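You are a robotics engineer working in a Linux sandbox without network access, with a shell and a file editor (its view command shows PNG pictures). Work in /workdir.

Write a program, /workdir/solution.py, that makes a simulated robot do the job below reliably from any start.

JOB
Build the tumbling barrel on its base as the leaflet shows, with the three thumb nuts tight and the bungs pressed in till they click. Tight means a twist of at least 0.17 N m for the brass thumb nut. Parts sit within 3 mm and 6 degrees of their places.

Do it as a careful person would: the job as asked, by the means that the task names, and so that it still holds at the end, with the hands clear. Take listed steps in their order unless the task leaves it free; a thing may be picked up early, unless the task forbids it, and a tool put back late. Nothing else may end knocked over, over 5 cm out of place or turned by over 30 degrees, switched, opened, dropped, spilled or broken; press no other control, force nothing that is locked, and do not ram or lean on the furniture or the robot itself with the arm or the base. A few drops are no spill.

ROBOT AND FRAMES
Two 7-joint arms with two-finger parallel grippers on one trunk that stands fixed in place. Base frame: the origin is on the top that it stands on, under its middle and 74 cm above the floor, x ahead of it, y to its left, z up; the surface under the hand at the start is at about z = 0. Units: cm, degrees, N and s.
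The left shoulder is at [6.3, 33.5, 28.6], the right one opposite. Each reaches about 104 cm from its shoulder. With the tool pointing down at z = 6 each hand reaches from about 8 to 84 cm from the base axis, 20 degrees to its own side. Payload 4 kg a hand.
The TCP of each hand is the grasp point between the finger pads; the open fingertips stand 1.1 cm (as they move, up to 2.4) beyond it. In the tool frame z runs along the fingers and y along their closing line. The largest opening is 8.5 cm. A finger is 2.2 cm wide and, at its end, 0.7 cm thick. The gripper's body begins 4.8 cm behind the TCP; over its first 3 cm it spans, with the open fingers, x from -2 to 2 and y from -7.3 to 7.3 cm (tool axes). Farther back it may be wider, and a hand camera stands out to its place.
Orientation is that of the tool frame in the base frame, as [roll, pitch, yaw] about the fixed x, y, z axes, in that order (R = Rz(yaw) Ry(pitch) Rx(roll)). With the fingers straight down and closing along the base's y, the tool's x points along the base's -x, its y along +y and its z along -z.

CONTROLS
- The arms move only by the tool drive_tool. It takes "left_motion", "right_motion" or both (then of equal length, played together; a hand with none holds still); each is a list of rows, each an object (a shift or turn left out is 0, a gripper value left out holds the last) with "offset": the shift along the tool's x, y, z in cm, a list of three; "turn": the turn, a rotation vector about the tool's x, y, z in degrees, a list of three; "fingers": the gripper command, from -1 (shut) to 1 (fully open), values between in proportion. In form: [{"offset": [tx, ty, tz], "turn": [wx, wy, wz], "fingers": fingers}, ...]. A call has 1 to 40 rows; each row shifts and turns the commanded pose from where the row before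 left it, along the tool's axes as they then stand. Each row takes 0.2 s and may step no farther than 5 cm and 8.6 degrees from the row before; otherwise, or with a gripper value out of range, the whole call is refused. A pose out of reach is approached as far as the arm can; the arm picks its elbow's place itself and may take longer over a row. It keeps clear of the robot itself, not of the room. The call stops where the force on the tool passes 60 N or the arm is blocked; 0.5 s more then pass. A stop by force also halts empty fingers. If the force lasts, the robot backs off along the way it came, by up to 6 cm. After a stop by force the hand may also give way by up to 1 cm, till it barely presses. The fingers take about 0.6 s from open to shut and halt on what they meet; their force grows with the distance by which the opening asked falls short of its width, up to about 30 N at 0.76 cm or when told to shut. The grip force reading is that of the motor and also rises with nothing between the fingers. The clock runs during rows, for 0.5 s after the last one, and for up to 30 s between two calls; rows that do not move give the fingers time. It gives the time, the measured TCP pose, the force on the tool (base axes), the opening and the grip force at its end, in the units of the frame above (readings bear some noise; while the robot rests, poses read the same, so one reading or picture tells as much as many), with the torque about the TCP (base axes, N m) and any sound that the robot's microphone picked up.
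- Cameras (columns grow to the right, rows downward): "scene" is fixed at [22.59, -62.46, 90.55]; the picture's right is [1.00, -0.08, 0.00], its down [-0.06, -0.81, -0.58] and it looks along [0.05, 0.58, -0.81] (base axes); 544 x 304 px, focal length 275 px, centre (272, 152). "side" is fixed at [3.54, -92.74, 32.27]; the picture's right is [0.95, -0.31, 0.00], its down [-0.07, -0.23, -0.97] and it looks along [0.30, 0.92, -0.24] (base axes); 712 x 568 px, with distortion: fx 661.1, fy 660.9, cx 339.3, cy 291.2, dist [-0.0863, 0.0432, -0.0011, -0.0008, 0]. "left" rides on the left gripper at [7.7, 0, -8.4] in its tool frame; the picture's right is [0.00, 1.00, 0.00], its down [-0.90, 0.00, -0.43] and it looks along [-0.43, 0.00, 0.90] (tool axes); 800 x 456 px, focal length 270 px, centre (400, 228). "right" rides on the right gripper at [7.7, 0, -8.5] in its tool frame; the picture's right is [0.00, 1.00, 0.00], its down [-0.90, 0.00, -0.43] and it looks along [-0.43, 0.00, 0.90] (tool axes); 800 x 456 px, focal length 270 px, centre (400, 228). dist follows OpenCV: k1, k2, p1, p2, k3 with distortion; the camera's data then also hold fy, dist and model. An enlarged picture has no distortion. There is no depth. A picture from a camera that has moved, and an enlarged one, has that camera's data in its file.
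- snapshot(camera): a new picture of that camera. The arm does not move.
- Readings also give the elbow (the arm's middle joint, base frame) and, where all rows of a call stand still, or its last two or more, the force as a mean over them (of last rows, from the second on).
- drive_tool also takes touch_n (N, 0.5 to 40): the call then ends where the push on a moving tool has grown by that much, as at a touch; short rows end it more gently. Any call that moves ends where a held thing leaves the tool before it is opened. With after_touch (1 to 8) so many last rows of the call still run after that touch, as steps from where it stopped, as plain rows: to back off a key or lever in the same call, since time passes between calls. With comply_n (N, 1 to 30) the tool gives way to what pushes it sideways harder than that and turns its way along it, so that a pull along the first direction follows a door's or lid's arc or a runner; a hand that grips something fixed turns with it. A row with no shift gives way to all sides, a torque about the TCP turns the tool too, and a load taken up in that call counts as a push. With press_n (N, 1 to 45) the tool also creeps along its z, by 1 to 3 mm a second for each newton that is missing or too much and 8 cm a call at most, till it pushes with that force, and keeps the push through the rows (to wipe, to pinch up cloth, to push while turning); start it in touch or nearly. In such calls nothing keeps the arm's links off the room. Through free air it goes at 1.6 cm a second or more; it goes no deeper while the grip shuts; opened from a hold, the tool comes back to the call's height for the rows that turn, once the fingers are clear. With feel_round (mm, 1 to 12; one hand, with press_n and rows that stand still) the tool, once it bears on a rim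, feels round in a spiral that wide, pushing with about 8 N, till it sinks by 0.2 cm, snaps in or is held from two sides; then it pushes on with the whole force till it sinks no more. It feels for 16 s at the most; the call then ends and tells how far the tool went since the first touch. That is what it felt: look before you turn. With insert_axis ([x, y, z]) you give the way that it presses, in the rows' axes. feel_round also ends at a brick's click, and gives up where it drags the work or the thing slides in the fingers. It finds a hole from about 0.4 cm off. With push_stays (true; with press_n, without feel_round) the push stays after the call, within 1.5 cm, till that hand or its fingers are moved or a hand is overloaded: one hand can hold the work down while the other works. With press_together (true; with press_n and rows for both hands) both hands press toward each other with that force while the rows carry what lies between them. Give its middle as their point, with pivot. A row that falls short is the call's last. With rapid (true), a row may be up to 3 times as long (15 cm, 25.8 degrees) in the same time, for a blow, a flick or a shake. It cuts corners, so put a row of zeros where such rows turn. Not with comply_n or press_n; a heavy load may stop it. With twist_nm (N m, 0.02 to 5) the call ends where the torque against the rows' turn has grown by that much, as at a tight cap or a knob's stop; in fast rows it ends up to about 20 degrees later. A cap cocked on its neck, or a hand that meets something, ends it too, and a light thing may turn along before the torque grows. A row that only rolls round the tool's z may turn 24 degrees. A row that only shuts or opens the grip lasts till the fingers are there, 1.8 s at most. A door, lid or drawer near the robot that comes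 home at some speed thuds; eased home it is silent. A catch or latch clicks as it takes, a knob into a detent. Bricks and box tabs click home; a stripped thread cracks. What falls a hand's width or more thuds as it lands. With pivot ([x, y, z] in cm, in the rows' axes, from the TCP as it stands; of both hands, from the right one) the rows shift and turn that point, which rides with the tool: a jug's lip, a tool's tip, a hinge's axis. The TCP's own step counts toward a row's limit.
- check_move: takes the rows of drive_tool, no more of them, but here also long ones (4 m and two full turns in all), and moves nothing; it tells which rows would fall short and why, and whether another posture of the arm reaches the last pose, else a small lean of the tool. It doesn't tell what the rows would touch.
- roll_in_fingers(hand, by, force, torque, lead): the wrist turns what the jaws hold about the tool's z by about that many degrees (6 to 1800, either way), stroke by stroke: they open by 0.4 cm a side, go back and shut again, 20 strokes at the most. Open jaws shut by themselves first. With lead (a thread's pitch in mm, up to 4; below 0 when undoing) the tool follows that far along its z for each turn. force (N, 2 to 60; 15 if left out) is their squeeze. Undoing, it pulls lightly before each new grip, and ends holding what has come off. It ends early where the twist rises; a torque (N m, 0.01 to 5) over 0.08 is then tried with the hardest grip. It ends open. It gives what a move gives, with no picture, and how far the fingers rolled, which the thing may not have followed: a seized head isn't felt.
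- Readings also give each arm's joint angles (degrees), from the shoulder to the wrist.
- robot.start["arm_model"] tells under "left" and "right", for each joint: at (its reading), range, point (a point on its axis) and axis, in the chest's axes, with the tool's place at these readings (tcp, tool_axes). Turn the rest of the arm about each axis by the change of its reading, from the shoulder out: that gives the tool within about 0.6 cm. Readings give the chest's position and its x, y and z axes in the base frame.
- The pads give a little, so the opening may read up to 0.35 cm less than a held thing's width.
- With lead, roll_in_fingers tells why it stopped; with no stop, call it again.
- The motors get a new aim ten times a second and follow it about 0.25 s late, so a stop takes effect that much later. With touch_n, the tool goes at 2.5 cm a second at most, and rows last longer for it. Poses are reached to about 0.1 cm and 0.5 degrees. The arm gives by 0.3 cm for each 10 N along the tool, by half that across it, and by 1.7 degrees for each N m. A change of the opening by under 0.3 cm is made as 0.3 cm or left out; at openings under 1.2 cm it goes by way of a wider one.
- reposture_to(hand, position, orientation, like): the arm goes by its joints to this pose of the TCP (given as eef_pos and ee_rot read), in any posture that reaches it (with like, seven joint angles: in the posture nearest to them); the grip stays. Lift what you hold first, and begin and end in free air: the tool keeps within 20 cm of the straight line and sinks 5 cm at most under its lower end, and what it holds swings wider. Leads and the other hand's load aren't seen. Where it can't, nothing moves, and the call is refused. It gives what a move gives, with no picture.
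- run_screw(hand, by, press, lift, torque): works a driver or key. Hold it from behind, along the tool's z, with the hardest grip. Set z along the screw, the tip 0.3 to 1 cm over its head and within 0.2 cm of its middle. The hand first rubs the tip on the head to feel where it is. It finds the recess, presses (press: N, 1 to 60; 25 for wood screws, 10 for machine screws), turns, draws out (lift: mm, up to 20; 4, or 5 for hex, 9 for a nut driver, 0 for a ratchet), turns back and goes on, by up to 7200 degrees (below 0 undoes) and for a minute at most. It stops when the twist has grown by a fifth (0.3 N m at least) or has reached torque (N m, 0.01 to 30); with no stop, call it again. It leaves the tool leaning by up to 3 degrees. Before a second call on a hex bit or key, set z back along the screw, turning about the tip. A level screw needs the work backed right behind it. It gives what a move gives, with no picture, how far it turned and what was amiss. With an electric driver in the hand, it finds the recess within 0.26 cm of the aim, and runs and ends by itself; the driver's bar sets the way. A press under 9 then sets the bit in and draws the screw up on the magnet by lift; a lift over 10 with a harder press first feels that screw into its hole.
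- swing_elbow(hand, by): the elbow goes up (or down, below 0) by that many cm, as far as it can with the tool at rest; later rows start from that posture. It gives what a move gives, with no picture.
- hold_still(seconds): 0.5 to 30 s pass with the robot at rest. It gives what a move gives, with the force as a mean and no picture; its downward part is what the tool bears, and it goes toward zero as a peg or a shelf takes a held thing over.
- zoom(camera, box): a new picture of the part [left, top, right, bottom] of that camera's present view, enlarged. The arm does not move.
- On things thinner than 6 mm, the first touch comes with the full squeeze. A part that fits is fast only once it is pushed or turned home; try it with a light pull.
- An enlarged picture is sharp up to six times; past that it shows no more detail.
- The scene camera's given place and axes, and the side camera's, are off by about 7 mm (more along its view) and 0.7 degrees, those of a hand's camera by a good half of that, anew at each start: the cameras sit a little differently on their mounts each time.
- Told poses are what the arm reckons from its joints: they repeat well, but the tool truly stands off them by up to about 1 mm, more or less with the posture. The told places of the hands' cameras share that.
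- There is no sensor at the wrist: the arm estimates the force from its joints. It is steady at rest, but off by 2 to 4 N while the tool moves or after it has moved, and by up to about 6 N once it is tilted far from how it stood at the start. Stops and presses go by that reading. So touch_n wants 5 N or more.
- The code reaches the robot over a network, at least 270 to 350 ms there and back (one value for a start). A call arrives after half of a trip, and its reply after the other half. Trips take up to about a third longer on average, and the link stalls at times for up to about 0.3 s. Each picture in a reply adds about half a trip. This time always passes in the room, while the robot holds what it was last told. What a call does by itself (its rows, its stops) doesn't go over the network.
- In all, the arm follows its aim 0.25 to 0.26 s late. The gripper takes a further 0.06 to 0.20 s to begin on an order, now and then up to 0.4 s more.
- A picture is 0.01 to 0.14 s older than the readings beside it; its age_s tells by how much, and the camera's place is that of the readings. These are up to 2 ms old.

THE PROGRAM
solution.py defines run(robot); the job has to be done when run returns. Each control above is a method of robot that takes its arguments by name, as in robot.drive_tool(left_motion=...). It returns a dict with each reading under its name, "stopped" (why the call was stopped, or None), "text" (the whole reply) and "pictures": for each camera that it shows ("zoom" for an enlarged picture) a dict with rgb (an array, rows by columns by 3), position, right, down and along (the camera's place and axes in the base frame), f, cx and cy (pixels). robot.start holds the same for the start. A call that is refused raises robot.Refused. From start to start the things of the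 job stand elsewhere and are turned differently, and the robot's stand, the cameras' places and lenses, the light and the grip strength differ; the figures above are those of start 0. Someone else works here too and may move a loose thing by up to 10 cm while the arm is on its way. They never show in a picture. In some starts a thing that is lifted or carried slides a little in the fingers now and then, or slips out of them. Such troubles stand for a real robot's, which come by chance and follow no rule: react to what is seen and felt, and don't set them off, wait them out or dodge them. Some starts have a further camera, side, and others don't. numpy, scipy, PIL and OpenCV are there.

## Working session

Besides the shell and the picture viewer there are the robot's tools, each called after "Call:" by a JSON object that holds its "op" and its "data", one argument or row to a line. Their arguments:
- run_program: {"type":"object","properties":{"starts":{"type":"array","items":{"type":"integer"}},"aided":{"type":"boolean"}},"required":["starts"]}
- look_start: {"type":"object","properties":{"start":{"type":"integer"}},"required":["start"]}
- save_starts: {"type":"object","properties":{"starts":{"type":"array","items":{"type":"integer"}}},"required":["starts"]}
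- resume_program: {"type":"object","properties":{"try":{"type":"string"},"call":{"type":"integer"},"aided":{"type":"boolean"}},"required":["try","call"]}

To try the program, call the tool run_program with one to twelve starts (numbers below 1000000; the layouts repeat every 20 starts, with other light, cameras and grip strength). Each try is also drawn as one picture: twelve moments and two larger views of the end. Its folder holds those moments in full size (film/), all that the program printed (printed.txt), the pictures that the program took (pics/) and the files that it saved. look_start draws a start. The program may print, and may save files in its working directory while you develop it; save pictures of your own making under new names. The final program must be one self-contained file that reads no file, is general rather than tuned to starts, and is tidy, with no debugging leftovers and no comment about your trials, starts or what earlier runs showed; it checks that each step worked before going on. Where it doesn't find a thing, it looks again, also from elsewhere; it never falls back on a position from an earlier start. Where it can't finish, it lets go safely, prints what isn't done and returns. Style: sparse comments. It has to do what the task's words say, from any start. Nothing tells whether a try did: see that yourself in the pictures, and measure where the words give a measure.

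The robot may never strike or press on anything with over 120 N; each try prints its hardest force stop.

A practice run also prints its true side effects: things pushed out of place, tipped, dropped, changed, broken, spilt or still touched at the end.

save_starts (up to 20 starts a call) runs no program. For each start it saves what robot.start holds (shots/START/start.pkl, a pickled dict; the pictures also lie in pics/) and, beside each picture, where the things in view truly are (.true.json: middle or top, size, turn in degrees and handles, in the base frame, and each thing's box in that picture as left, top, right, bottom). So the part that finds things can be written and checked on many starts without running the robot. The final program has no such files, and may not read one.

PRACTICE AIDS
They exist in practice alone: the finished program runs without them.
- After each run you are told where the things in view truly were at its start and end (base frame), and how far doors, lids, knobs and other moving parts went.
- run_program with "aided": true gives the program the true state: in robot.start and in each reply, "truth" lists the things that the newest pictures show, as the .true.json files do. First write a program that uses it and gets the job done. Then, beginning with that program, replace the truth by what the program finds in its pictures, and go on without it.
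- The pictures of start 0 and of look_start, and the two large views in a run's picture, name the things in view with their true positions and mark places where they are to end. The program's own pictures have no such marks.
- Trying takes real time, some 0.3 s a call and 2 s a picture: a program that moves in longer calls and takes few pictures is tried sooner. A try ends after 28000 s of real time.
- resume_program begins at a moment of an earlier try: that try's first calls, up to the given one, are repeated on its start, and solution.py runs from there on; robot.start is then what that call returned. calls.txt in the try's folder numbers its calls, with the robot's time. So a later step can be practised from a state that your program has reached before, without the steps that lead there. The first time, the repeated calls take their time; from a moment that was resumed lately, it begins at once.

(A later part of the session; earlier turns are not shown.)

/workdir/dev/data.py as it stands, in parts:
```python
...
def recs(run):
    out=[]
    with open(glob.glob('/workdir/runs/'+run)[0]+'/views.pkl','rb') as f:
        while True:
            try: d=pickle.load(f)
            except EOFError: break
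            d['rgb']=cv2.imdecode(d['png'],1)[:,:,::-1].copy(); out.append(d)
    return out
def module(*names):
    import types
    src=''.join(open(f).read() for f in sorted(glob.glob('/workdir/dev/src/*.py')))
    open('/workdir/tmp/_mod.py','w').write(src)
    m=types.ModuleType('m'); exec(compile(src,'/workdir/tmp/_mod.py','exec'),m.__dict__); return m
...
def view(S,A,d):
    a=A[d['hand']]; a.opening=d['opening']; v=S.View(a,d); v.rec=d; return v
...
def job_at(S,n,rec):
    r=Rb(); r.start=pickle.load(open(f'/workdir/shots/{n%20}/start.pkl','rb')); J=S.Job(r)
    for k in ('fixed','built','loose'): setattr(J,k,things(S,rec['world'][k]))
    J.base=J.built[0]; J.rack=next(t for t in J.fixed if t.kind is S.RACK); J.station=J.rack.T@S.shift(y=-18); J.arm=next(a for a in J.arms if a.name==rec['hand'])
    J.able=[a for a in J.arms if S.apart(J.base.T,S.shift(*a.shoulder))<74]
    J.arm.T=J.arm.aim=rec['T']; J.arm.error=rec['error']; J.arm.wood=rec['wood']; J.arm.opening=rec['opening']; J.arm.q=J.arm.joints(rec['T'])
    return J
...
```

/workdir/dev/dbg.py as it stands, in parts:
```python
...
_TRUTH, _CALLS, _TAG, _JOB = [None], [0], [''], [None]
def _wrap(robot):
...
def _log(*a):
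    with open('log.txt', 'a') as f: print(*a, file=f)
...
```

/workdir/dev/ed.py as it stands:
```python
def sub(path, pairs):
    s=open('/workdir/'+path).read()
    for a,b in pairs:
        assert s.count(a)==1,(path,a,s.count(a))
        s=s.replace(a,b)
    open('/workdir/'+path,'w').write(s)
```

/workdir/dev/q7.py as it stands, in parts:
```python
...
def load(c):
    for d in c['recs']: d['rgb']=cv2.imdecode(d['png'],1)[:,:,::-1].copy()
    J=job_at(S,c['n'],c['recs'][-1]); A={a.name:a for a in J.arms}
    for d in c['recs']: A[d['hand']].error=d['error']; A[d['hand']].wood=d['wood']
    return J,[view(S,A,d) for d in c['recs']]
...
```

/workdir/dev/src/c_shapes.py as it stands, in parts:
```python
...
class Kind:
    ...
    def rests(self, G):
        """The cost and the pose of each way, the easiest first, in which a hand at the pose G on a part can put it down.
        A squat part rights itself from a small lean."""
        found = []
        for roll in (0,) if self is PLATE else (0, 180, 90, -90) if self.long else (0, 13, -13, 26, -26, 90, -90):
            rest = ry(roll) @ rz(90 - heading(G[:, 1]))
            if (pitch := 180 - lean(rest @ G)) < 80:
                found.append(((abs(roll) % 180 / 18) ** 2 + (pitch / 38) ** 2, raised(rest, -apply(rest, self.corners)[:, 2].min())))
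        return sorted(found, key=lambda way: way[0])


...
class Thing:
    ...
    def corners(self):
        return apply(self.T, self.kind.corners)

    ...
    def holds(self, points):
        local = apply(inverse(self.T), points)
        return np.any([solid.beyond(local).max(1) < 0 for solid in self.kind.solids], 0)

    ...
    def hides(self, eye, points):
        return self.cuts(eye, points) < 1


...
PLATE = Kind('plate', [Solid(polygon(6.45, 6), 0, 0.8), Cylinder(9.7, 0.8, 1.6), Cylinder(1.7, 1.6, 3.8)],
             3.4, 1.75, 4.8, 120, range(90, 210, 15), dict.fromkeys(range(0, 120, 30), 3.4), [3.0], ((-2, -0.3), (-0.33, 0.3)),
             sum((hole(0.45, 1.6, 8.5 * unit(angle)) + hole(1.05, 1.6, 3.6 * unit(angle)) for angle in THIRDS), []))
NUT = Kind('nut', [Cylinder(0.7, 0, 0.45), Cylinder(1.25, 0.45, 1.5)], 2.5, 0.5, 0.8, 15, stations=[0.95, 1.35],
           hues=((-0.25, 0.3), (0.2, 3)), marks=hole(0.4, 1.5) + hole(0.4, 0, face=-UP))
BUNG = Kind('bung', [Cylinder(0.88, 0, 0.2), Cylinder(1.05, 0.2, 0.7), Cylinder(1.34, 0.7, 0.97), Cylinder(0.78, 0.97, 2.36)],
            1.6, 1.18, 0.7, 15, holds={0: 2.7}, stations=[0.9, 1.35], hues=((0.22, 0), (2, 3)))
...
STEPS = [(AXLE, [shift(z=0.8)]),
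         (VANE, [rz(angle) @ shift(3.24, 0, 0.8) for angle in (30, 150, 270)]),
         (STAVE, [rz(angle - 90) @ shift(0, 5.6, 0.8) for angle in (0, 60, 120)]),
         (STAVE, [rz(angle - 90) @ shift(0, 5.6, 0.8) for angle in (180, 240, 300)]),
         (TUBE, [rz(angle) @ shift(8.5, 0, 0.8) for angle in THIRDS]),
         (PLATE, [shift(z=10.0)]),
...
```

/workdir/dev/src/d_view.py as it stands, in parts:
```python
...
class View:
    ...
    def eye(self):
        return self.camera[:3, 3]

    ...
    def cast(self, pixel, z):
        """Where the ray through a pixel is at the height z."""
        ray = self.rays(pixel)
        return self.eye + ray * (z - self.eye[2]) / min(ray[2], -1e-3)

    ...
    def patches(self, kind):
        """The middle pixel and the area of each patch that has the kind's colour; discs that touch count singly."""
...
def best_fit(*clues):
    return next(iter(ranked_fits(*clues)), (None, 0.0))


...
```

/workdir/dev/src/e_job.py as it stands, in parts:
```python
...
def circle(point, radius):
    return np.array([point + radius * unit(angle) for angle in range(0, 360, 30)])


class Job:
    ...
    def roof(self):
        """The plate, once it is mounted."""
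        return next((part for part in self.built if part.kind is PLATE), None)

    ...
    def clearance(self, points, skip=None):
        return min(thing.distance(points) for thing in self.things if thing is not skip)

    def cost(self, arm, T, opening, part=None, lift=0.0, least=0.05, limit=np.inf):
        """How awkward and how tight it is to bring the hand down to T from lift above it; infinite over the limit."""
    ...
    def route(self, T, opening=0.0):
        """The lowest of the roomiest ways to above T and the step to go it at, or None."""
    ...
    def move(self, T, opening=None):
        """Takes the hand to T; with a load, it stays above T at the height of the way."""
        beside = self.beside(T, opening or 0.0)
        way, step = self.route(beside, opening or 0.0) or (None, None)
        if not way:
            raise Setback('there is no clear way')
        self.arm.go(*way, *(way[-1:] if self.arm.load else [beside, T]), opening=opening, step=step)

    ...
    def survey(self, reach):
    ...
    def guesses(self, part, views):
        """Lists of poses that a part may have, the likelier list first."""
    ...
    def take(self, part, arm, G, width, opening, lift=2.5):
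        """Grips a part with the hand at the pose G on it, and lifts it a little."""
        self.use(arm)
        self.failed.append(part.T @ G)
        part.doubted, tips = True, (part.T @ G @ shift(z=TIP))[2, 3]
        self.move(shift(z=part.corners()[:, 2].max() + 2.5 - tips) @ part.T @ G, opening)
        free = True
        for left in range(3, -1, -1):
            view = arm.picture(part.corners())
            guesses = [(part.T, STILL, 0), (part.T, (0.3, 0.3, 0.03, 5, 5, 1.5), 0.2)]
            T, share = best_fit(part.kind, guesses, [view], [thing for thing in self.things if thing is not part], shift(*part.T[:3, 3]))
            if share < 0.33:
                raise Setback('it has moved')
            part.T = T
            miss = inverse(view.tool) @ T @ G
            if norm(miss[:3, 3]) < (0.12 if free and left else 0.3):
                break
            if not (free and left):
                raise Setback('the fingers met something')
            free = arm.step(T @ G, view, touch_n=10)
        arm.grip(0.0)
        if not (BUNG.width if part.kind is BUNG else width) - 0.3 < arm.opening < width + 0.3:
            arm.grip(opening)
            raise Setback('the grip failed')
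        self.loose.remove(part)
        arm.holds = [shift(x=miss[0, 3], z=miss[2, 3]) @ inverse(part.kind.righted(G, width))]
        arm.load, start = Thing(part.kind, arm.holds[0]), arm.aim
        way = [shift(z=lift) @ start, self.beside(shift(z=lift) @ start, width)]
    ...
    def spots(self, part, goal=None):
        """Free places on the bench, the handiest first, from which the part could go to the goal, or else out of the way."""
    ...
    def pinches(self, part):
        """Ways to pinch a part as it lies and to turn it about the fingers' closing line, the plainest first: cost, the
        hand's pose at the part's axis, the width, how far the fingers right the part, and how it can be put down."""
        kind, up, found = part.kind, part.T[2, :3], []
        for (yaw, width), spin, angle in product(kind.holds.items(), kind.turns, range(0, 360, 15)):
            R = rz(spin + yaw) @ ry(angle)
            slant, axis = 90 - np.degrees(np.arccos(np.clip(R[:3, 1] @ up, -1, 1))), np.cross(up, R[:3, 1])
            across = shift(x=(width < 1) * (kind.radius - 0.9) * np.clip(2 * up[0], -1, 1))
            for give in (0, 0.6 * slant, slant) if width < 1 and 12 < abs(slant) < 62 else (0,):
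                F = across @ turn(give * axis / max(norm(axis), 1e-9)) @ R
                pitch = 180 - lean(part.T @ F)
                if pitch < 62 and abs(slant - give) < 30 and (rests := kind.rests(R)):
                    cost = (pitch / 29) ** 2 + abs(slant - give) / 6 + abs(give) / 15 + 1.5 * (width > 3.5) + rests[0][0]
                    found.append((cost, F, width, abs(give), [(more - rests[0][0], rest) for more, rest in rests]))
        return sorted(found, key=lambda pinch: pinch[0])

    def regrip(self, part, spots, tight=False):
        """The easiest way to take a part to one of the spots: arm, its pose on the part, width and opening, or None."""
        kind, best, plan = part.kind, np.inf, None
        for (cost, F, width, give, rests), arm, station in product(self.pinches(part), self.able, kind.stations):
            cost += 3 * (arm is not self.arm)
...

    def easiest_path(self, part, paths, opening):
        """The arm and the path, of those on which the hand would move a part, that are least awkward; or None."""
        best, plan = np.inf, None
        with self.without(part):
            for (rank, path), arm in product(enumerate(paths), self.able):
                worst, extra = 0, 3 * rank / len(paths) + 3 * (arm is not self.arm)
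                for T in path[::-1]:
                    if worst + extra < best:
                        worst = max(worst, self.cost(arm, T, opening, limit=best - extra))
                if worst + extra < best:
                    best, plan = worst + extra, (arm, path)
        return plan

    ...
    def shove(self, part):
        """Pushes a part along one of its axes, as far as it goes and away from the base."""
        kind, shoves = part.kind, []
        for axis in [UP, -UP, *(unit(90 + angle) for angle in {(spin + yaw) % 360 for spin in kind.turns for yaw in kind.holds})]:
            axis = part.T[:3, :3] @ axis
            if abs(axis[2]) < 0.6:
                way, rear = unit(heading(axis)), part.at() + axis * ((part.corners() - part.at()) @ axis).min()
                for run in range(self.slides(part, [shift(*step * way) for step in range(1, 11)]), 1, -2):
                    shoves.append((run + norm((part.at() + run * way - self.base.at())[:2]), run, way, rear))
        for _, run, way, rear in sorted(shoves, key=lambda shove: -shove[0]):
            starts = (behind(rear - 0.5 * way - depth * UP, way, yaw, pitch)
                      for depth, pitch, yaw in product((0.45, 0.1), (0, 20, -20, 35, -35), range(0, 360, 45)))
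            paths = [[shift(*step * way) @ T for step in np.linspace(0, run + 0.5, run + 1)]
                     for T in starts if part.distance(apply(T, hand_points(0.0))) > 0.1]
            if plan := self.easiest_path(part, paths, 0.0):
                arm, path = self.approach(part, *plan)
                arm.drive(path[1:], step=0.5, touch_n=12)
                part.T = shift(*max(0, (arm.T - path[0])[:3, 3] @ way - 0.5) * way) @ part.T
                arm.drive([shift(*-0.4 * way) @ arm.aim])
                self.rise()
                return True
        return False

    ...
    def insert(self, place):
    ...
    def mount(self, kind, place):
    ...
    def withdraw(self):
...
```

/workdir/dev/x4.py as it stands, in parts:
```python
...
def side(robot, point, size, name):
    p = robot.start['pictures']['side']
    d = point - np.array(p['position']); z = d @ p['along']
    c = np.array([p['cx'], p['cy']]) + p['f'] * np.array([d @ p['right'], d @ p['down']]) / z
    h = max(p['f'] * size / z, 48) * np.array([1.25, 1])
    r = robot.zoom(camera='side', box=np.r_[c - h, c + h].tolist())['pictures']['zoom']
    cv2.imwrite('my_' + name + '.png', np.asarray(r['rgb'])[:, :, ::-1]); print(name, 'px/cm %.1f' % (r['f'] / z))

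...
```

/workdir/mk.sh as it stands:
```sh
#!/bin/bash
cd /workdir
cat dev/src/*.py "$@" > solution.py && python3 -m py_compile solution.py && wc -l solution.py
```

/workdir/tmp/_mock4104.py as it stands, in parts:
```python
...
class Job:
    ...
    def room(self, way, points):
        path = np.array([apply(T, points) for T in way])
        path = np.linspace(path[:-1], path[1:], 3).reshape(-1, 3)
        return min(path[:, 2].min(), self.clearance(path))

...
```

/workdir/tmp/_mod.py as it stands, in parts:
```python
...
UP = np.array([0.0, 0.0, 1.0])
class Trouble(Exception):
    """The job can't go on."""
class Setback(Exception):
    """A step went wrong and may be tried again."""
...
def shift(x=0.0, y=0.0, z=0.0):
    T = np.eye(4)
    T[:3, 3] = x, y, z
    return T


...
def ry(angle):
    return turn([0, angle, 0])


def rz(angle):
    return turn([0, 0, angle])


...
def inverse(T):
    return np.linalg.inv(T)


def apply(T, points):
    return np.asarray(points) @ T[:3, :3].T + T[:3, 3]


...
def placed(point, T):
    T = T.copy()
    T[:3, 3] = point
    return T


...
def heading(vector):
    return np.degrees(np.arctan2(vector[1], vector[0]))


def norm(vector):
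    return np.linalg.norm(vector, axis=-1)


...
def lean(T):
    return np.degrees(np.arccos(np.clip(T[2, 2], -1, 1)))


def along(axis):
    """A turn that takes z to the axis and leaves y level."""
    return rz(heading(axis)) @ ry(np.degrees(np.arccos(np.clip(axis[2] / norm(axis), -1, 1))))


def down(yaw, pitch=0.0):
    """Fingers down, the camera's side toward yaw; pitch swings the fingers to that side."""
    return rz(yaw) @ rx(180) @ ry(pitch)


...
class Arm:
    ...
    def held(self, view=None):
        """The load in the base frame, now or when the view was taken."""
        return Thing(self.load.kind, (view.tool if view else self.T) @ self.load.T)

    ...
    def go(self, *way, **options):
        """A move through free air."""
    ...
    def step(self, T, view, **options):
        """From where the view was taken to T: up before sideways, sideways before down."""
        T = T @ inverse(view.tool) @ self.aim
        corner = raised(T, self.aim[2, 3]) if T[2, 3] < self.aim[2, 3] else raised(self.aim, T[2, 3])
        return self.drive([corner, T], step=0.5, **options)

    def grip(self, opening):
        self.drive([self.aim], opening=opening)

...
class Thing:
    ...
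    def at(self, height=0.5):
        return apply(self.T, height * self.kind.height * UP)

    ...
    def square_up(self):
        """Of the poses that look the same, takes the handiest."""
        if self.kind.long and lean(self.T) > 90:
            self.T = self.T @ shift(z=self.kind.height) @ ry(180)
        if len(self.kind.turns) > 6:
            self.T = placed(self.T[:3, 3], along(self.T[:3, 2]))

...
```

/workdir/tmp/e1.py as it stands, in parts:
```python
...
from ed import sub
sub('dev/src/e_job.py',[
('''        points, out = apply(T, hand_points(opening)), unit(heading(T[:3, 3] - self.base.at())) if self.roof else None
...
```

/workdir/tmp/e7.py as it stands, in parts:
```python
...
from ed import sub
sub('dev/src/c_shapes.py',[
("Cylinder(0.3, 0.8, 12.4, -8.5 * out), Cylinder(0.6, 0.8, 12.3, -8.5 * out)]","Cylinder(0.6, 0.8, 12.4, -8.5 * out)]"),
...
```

View /workdir/tmp/a.png

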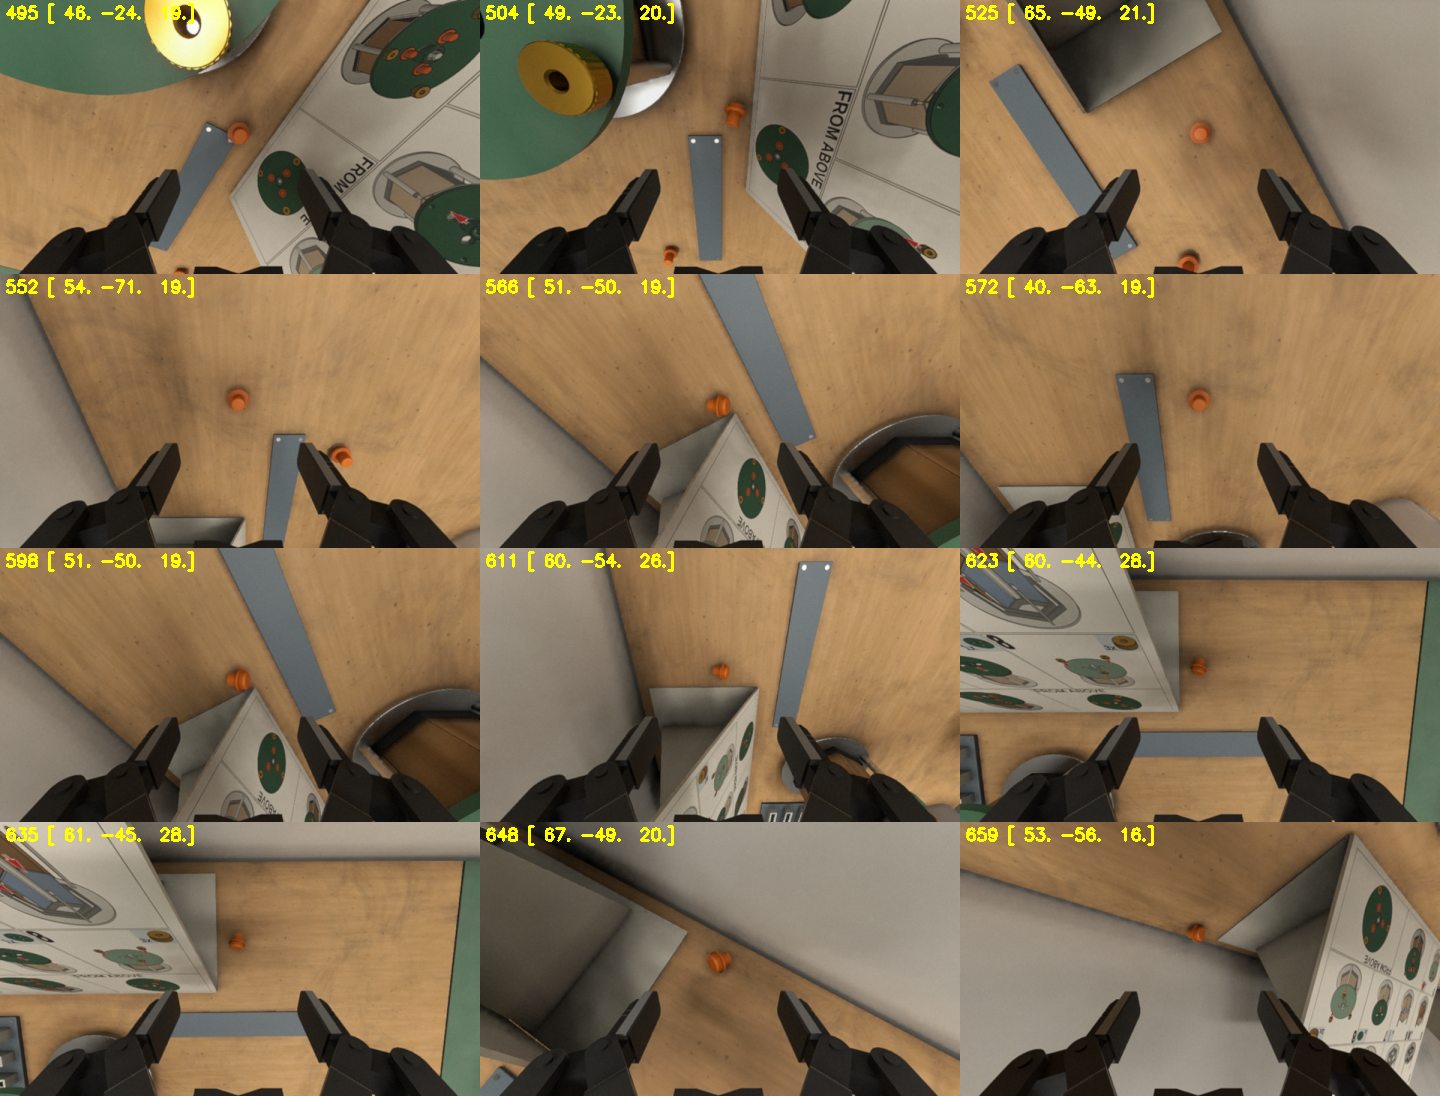

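```bash
cd /workdir; cat > dev/p1.py <<'EOF'
import sys,json,time; sys.path.insert(0,'/workdir/dev')
from data import *
S=module()
R=recs('051_start227'); rec=R[-1]
def pic(run,n):
    f=glob.glob(f'/workdir/runs/{run}/pics/{n}_*.png')[0]; d=json.load(open(f[:-3]+'json')); d['rgb']=cv2.imread(f)[:,:,::-1].copy(); return d
J=job_at(S,7,rec); J.columns=J.fixed[:3]; J.leaflet=J.fixed[4]
print([(t.kind.name,t.T[:3,3].round(1)) for t in J.fixed])
J.arm.error=np.eye(4); J.arm.opening=8.5
out=[]
for a,b in ((561,565),(595,597),(607,610),(620,622),(632,634),(645,647),(656,658)):
    V=[S.View(J.arm,pic('053_start307',n)) for n in (a,b)]
    near=V[0].cast(V[0].size/2,1.2); 
    p=min((V[0].cast(px,1.2) for px,_ in V[0].patches(S.BUNG)),key=lambda p:S.norm(p-near))
    part=S.Thing(S.BUNG,S.shift(*p[:2]))
    best=max((S.best_fit(S.BUNG,g,V,[]) for g in J.guesses(part,V)),key=lambda f:f[1])
    part.T=best[0]; part.square_up(); out.append(part.T)
    print(a,best[1],part.at(),part.T[:3,2])
pickle.dump(out,open('/workdir/tmp/b307.pkl','wb'))
EOF
python3 dev/p1.py
```

```text
[('column', array([0., 0., 0.])), ('column', array([  6., -33.,   0.])), ('column', array([ 6., 33.,  0.])), ('rack', array([36.4, -2. , -0. ])), ('leaflet', array([ 52.8, -20. ,  -0. ])), ('strip', array([ 36.4, -20. ,  -0. ])), ('wall', array([ 36.4, -20. ,  -0. ])), ('next bench', array([36.5, 60. ,  0. ])), ('next bench', array([  36.3, -120. ,   -0.1]))]
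561 0.4532316152060732 [ 54.77 -42.82   0.92] [ 0.84 -0.36 -0.42]
595 0.46470363157494193 [ 54.67 -43.13   1.55] [ 0.84 -0.37 -0.39]
607 0.6055111790616501 [ 60.05 -43.98   1.34] [ 0.92 -0.02 -0.39]
620 0.46169569092949947 [ 60.43 -44.21   1.19] [ 0.89 -0.2  -0.41]
632 0.484211377983233 [ 61.91 -44.27   1.33] [ 0.91 -0.16 -0.39]
645 0.5030929710035028 [ 70.86 -46.95   1.65] [ 0.82 -0.42 -0.39]
656 0.4749232998552973 [ 71.29 -46.22   1.71] [ 0.79 -0.48 -0.39]
```

```bash
cd /workdir; python3 - <<'EOF'
import glob,json,numpy as np
fs=sorted(glob.glob('/workdir/runs/053_start301/pics/*.json'))
for f in fs:
    j=json.load(open(f)); n=int(f.split('/')[-1][:3])
    if 400<n<640 and 'position' in j: print(f.split('/')[-1][:-5][:5],np.round(j['position'],0).astype(int).tolist(),end=' | ')
EOF
```

```text
404_z [35, -14, 28] | 406_z [35, -14, 24] | 422_z [44, -19, 26] | 427_z [46, -65, 18] | 430_z [36, -76, 18] | 431_r [36, -76, 18] | 433_z [45, -73, 15] | 435_z [45, -74, 11] | 439_z [31, -27, 28] | 441_z [31, -27, 24] | 457_z [37, -36, 26] | 461_z [56, -39, 18] | 463_z [54, -29, 25] | 464_r [54, -29, 25] | 466_z [54, -44, 13] | 471_z [56, -39, 18] | 473_z [53, -29, 25] | 475_z [46, -42, 25] | 477_z [50, -57, 15] | 479_z [53, -29, 29] | 481_z [53, -42, 29] | 483_z [41, -50, 25] | 485_z [57, -29, 18] | 487_z [49, -21, 25] | 488_r [49, -21, 25] | 491_z [45, -32, 16] | 493_z [45, -32, 13] | 497_z [57, -29, 18] | 499_z [49, -21, 25] | 500_r [49, -21, 25] | 502_z [45, -27, 17] | 504_z [45, -27, 13] | 510_z [57, -29, 18] | 512_z [49, -21, 25] | 513_r [49, -21, 25] | 516_z [44, -29, 16] | 520_z [57, -29, 18] | 522_z [49, -21, 25] | 523_r [49, -21, 25] | 525_z [44, -30, 16] | 531_z [57, -29, 18] | 533_z [49, -21, 25] | 534_r [49, -21, 25] | 537_z [45, -32, 16] | 541_z [57, -29, 18] |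 543_z [49, -21, 25] | 544_r [49, -21, 25] | 546_z [45, -26, 17] | 548_z [45, -26, 14] | 552_z [61, 2, 30] | 554_z [61, 2, 15] | 560_z [63, -4, 18] | 562_z [57, 8, 18] | 563_r [57, 8, 18] | 566_z [63, -5, 15] | 568_z [63, -5, 11] | 572_z [46, -27, 28] | 574_z [46, -27, 24] | 589_z [51, -37, 26] | 593_z [46, -52, 19] | 595_z [39, -63, 19] | 596_r [39, -63, 19] | 598_z [38, -63, 16] | 600_z [38, -63, 12] | 604_z [39, -19, 30] | 606_z [38, -19, 27] | 608_z [39, -19, 24] | 614_z [39, -19, 25] | 619_z [61, -64, 26] | 621_z [54, -68, 16] | 622_r [54, -68, 16] | 624_z [61, -65, 16] | 626_z [61, -65, 12] | 631_z [41, -30, 30] | 633_z [41, -30, 27] | 635_z [41, -30, 24] | 
```

```bash
cd /workdir; python3 - <<'EOF'
import glob,cv2,numpy as np,json
ns=[461,463,464,466,471,473,485,487,488,491,493,497,499,502,504,510,516,525,537,541,543,546,548,552]
ims=[]
for n in ns:
    f=glob.glob(f'/workdir/runs/053_start301/pics/{n}_*.png')[0]
    im=cv2.resize(cv2.imread(f),(360,205),interpolation=cv2.INTER_AREA); j=json.load(open(f[:-3]+'json'))
    cv2.putText(im,f.split('/')[-1][:3],(5,18),0,0.55,(0,255,255),2); ims.append(im)
cv2.imwrite('/workdir/tmp/a.png',np.vstack([np.hstack(ims[i:i+4]) for i in range(0,24,4)]))
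EOF
```

```text
(no output)
```

View /workdir/tmp/a.png

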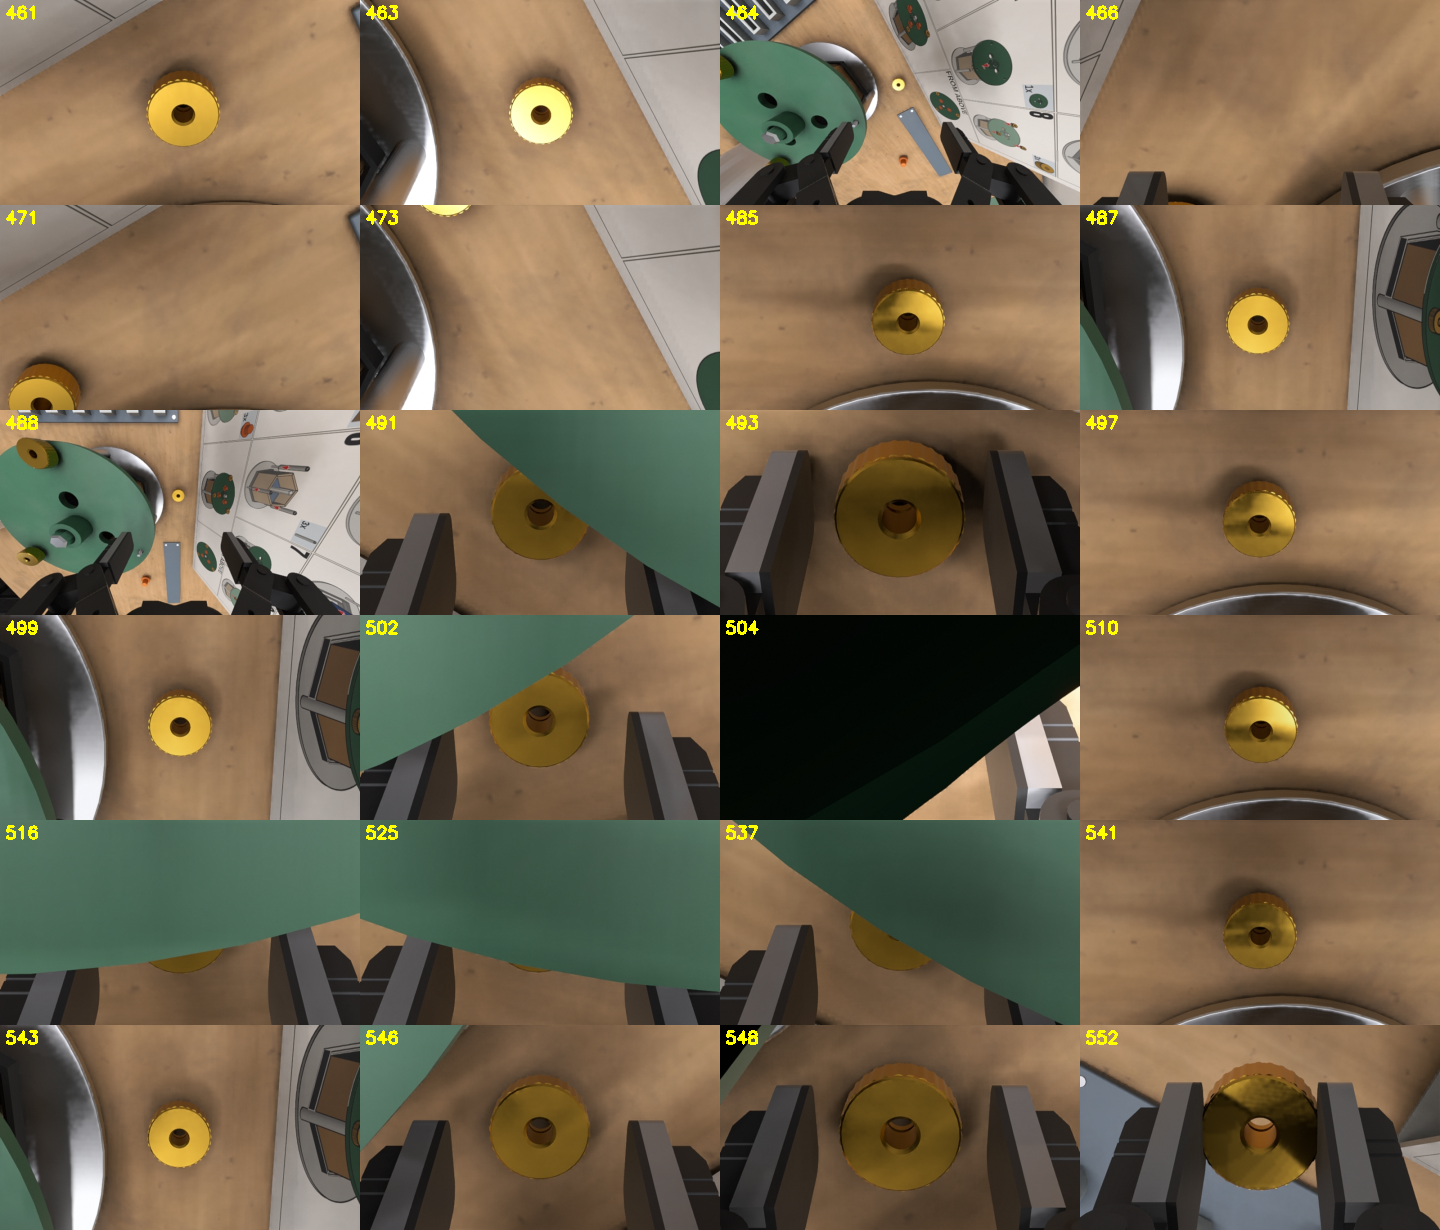

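```bash
cd /workdir; cat > dev/p2.py <<'EOF'
"""coverage of lying bungs: p2.py run layout n"""
import sys,time; sys.path.insert(0,'/workdir/dev')
from data import *
S=module()
run,lay,n=sys.argv[1],int(sys.argv[2]),int(sys.argv[3])
rec=pickle.load(open(f'/workdir/tmp/last_{run}.pkl','rb')) if glob.glob(f'/workdir/tmp/last_{run}.pkl') else None
if rec is None: rec=recs(run)[-1]; pickle.dump(rec,open(f'/workdir/tmp/last_{run}.pkl','wb'))
J=job_at(S,lay,rec); J.columns=J.fixed[:3]; J.built=[p for p in J.built if p.kind is not S.BUNG]; J.loose=[]
goal=J.base.T@S.STEPS[-1][1][2]
def lying(x,y,h):
    T=S.rz(h)@S.ry(113); T=S.placed([0,0,0],S.along(T[:3,2])); p=S.Thing(S.BUNG,T)
    p.T=S.shift(x-p.at()[0],y-p.at()[1],-p.corners()[:,2].min())@T; return p
def judge(p):
    J.loose=[p]; t=time.process_time(); sp=J.spots(p,goal); r=J.regrip(p,sp)
    k='-' if not r else 'e' if abs(r[1][2,1])>0.7 else 'p'
    if not r and J.regrip(p,sp,True): k='t'
    return k,time.process_time()-t
if lay==7:
    for T in pickle.load(open('/workdir/tmp/b307.pkl','rb')):
        p=S.Thing(S.BUNG,T); p=lying(*p.at()[:2],S.heading(T[:,2])); print(p.at().round(1),judge(p))
rng=np.random.default_rng(1); out=[]
while len(out)<n:
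    x,y=S.apply(J.station,[rng.uniform(-22,36),rng.uniform(-40,8),0])[:2]; p=lying(x,y,rng.uniform(0,360)); J.loose=[]
    if any(t.holds(p.corners()+0.05*S.UP).any() for t in J.things): continue
    ring=np.concatenate([S.circle(p.at()+z*S.UP,6) for z in (0,)])
    if J.clearance(ring)>0.5: continue
    k,t=judge(p); out.append(k)
    if k in '-t': print(k,(S.apply(S.inverse(J.station),p.at())[:2]).round(1),round(S.heading(p.T[:,2])),'%.1fs'%t,flush=True)
print({k:out.count(k) for k in 'pet-'})
EOF
(OMP_NUM_THREADS=1 timeout 560 python3 dev/p2.py 051_start227 7 60 > tmp/cov_old.txt 2>&1 &) ; sleep 12
cat > tmp/e.py <<'EOF'
import sys; sys.path.insert(0,'dev')
from ed import sub
sub('dev/src/c_shapes.py',[
('''        A squat part rights itself from a small lean."""
        found = []
        for roll in (0,) if self is PLATE else (0, 180, 90, -90) if self.long else (0, 13, -13, 26, -26, 90, -90):
            rest = ry(roll) @ rz(90 - heading(G[:, 1]))
''','''        A squat part rights itself from a small lean; one held by its ends stays on its side."""
        rolls = (0,) if self is PLATE else (0, 180, 90, -90) if self.long else (0, 13, -13, 26, -26, 90, -90)
        rests, found = [(roll, ry(roll) @ rz(90 - heading(G[:, 1]))) for roll in rolls], []
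        for roll, rest in rests if abs(G[2, 1]) < 0.7 else [(90, down(0) @ placed([0, 0, 0], G).T)]:
'''),
])
sub('dev/src/e_job.py',[
('''                    found.append((cost, F, width, abs(give), [(more - rests[0][0], rest) for more, rest in rests]))
        return sorted''','''                    found.append((cost, F, width, abs(give), [(more - rests[0][0], rest) for more, rest in rests]))
        if kind in (NUT, BUNG) and abs(up[2]) < 0.6:
            for yaw, pitch in product((90, 270), range(-45, 46, 15)):
                F = placed([0, 0, 0], inverse(part.T)) @ down(heading(part.T[:, 2]) + yaw, pitch)
                (cost, rest), = kind.rests(F)
                found.append((cost + (pitch / 29) ** 2, F, np.ptp(kind.corners @ F[:3, 1]), 0, [(0, rest)]))
        return sorted'''),
('''            T, share = best_fit(part.kind, guesses, [view], [thing for thing in self.things if thing is not part], shift(*part.T[:3, 3]))
            if share < 0.33:
                raise Setback('it has moved')
            part.T = T
            miss = inverse(view.tool) @ T @ G
''','''            T, share = best_fit(part.kind, guesses, [view], others, shift(*part.T[:3, 3]))
            if share > 0.33:
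                part.T = T
            elif not self.roof or self.roof.hides(view.eye, part.corners()).mean() < 0.5:
                raise Setback('it has moved')
            miss = inverse(view.tool) @ part.T @ G
'''),
('''        free = True
        for left in range(3, -1, -1):
''','''        free, others = True, [thing for thing in self.things if thing is not part]
        for left in range(3, -1, -1):
'''),
('free = arm.step(T @ G, view, touch_n=10)','free = arm.step(part.T @ G, view, touch_n=10)'),
('''    def easiest_path(self''','''    def room(self, point, skip):
        """The share of the space round and over a point that is free for the hand."""
        points = np.concatenate([circle(point + z * UP, radius) for radius, z in ((3, 1), (6, 5), (8, 12))])
        return np.mean([self.clearance([point], skip) > 0 for point in points])

    def easiest_path(self'''),
('''        """Pushes a part along one of its axes, as far as it goes and away from the base."""''',
 '''        """Pushes a part along one of its axes, away from the base and to where there is room."""'''),
('''                    shoves.append((run + norm((part.at() + run * way - self.base.at())[:2]), run, way, rear))
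''','''                    end = part.at() + run * way
                    shoves.append((run + min(norm((end - self.base.at())[:2]), 22) + 40 * self.room(end, part), run, way, rear))
'''),
])
EOF
python3 tmp/e.py; OMP_NUM_THREADS=1 timeout 540 python3 dev/p2.py 051_start227 7 60 > tmp/cov_new.txt 2>&1; cat tmp/cov_old.txt; echo; cat tmp/cov_new.txt
```

```text
[ 54.8 -42.8   1.2] ('-', 3.1938650179999994)
[ 54.7 -43.1   1.2] ('-', 3.193667037999999)
[ 60.1 -44.    1.2] ('-', 1.9956960099999996)
[ 60.4 -44.2   1.2] ('-', 2.640672809)
[ 61.9 -44.3   1.2] ('-', 2.920009856)
[ 70.9 -47.    1.2] ('-', 2.6298619619999997)
[ 71.3 -46.2   1.2] ('-', 2.8859037940000007)
- [ 33. -25.] 152 3.1s
- [-13.4  -0.7] -114 4.1s
- [ 35.8 -28.3] 92 3.0s
- [12.   0.3] -98 4.6s
t [-10.3   7.4] -87 4.4s
- [ 35.9 -27.4] -54 3.1s
- [ 29.3 -24.8] 8 3.0s
- [15.5  5.5] 126 4.6s
- [-12.3   3.9] 57 4.1s
t [10.1  4.4] 1 4.5s
t [-6.3 -9.9] -71 3.0s
- [ 21.3 -22.8] 31 2.9s
- [  3.3 -11.3] 180 3.0s
- [ 35.6 -38. ] -62 3.0s
- [-11.7  -0.5] 108 4.0s
t [ -5.4 -10.8] -59 3.3s
- [-12.6  -0.5] -81 3.0s
- [  9.5 -10. ] -151 2.9s
- [15.3 -1.5] 144 3.5s
- [ -2.7 -12.2] 0 3.2s
- [ 9.6 -8.4] 41 3.4s
{'p': 39, 'e': 0, 't': 4, '-': 17}

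[ 54.8 -42.8   1.2] ('e', 1.924624282)
[ 54.7 -43.1   1.2] ('e', 2.025326569)
[ 60.1 -44.    1.2] ('e', 1.9054660309999996)
[ 60.4 -44.2   1.2] ('e', 2.049372364)
[ 61.9 -44.3   1.2] ('e', 2.088358379999999)
[ 70.9 -47.    1.2] ('-', 3.4108101700000013)
[ 71.3 -46.2   1.2] ('-', 3.5558031019999987)
- [ 35.9 -27.4] -54 2.7s
- [15.5  5.5] 126 5.6s
t [10.1  4.4] 1 5.8s
t [-6.3 -9.9] -71 4.8s
- [ 21.3 -22.8] 31 4.6s
t [ 35.6 -38. ] -62 3.4s
t [ -5.4 -10.8] -59 4.1s
- [15.3 -1.5] 144 4.5s
{'p': 28, 'e': 24, 't': 4, '-': 4}
```

```bash
cd /workdir; cat dev/drop.py; sed -n 80,100p dev/dbg.py; cat > dev/ends.py <<'EOF'

# dev overlay: drops a bung near the leaflet again and again; a lying one is first taken by its ends
def run(robot):
    _wrap(robot)
    job = Job(robot); job.survey(40)
    rng = np.random.default_rng(int(abs(robot.start['left_eef_pos'][0] * 1000) + robot.start['pictures']['right']['rgb'].sum()) % 2 ** 31)
    state = dict(n=0, force=True)
    pinches, take = Job.pinches, Job.take
    def only_ends(self, part):
        found = pinches(self, part); ends = [p for p in found if abs(p[1][2, 1]) > 0.7]
        return ends if ends and state['force'] else found
    def take2(self, part, arm, G, *a, **k):
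        if abs(G[2, 1]) > 0.7: state['force'] = False; _log('ENDS')
        return take(self, part, arm, G, *a, **k)
    def insert(self, place):
        arm = self.arm
        state['n'] += 1
        if state['n'] > 5 or _CALLS[0] > 330: raise Trouble('enough')
        for _ in range(40):
            x, y = [(rng.uniform(17, 30), -24), (rng.uniform(17, 30), -25), (13, rng.uniform(-19, -13)), (32, rng.uniform(-40, -28))][rng.integers(4)]
            T = self.station @ shift(x, y, rng.uniform(8, 14)) @ down(rng.uniform(0, 360), rng.choice([-45, -35, 35, 45]))
            if self.cost(arm, T, 4.0, least=0.8) < 8 and self.route(T): break
        self.move(T); arm.go(T)
        arm.dropped, arm.load = arm.held(), None
        arm.grip(4.0); state['force'] = True
        _log('DROPPED', x, y)
        raise Setback('it slipped out of the fingers')
    Job.pinches, Job.take, Job.insert = only_ends, take2, insert
    try:
        for _ in range(3):
            try: job.mount(BUNG, STEPS[-1][1][0])
            except Trouble as e:
                if 'could not' not in str(e): raise
    except Trouble as e:
        print('end', e, state); _log('GAVE UP', e)
    job.withdraw()
EOF
./mk.sh dev/dbg.py dev/ends.py
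```

```text
_P = dict(axle=0.5, vane=0.35, stave=0.3, tube=0.35, plate=0.5, nut=0.25, bung=0.25)
_run2, _mount, _N = run, Job.mount, [0]
def _go_on(self, kind, place):
    _N[0] += 1
    if _CALLS[0] > 1300: raise Trouble('call cap')
    try:
        _mount(self, kind, place)
    except Trouble as e:
        print('GAVE UP', kind.name, e); _log('GAVE UP', kind.name, e, [(t['centre'], t['tilt']) for t in _TRUTH[0] or [] if kind.name in t['name']])
        raise
Job.mount = _go_on
def run(robot):
    rng = np.random.default_rng(int(abs(robot.start['pictures']['scene']['position'][0]) * 1e4) + 1)
    f, seen = robot.drive_tool, set()
    def g(**kw):
        job = _JOB[0]
        if _CALLS[0] > 1600: raise SystemExit('call cap')
        key = 'left_motion' if 'left_motion' in kw else 'right_motion'
        rows = kw[key]
        if job and job.arm.load and len(kw) == 1 and len(rows) > 5 and _TAG[0] == 'insert' and _N[0] not in seen:
            seen.add(_N[0])
            if rng.random() < _P[job.arm.load.kind.name]:
                k = int(rng.integers(1, len(rows)))
                rows = rows[:k + 2] + [{} for _ in range(max(0, k + 2 - len(rows)))]
                rows[k]['fingers'] = float((job.arm.opening + 0.8) / 4.26 - 1)
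                _log('DROPPED', job.arm.load.kind.name, 'row', k, 'of', len(kw[key]))
                f(**{key: rows})
                r = f(**{key: [{}, {}, {'fingers': -1}, {}, {}]})
                r['stopped'] = 'dropped'
                return r
        return f(**kw)
    robot.drive_tool = g
    _run2(robot)
Job.search = _s
_run = run
def run(robot):
    _wrap(robot)
    try:
        _run(robot)
    finally:
        if _TRUTH[0]: _log('ALL', [(t['name'][-5:], t['centre'], t['tilt']) for t in _TRUTH[0]])
1938 solution.py
```

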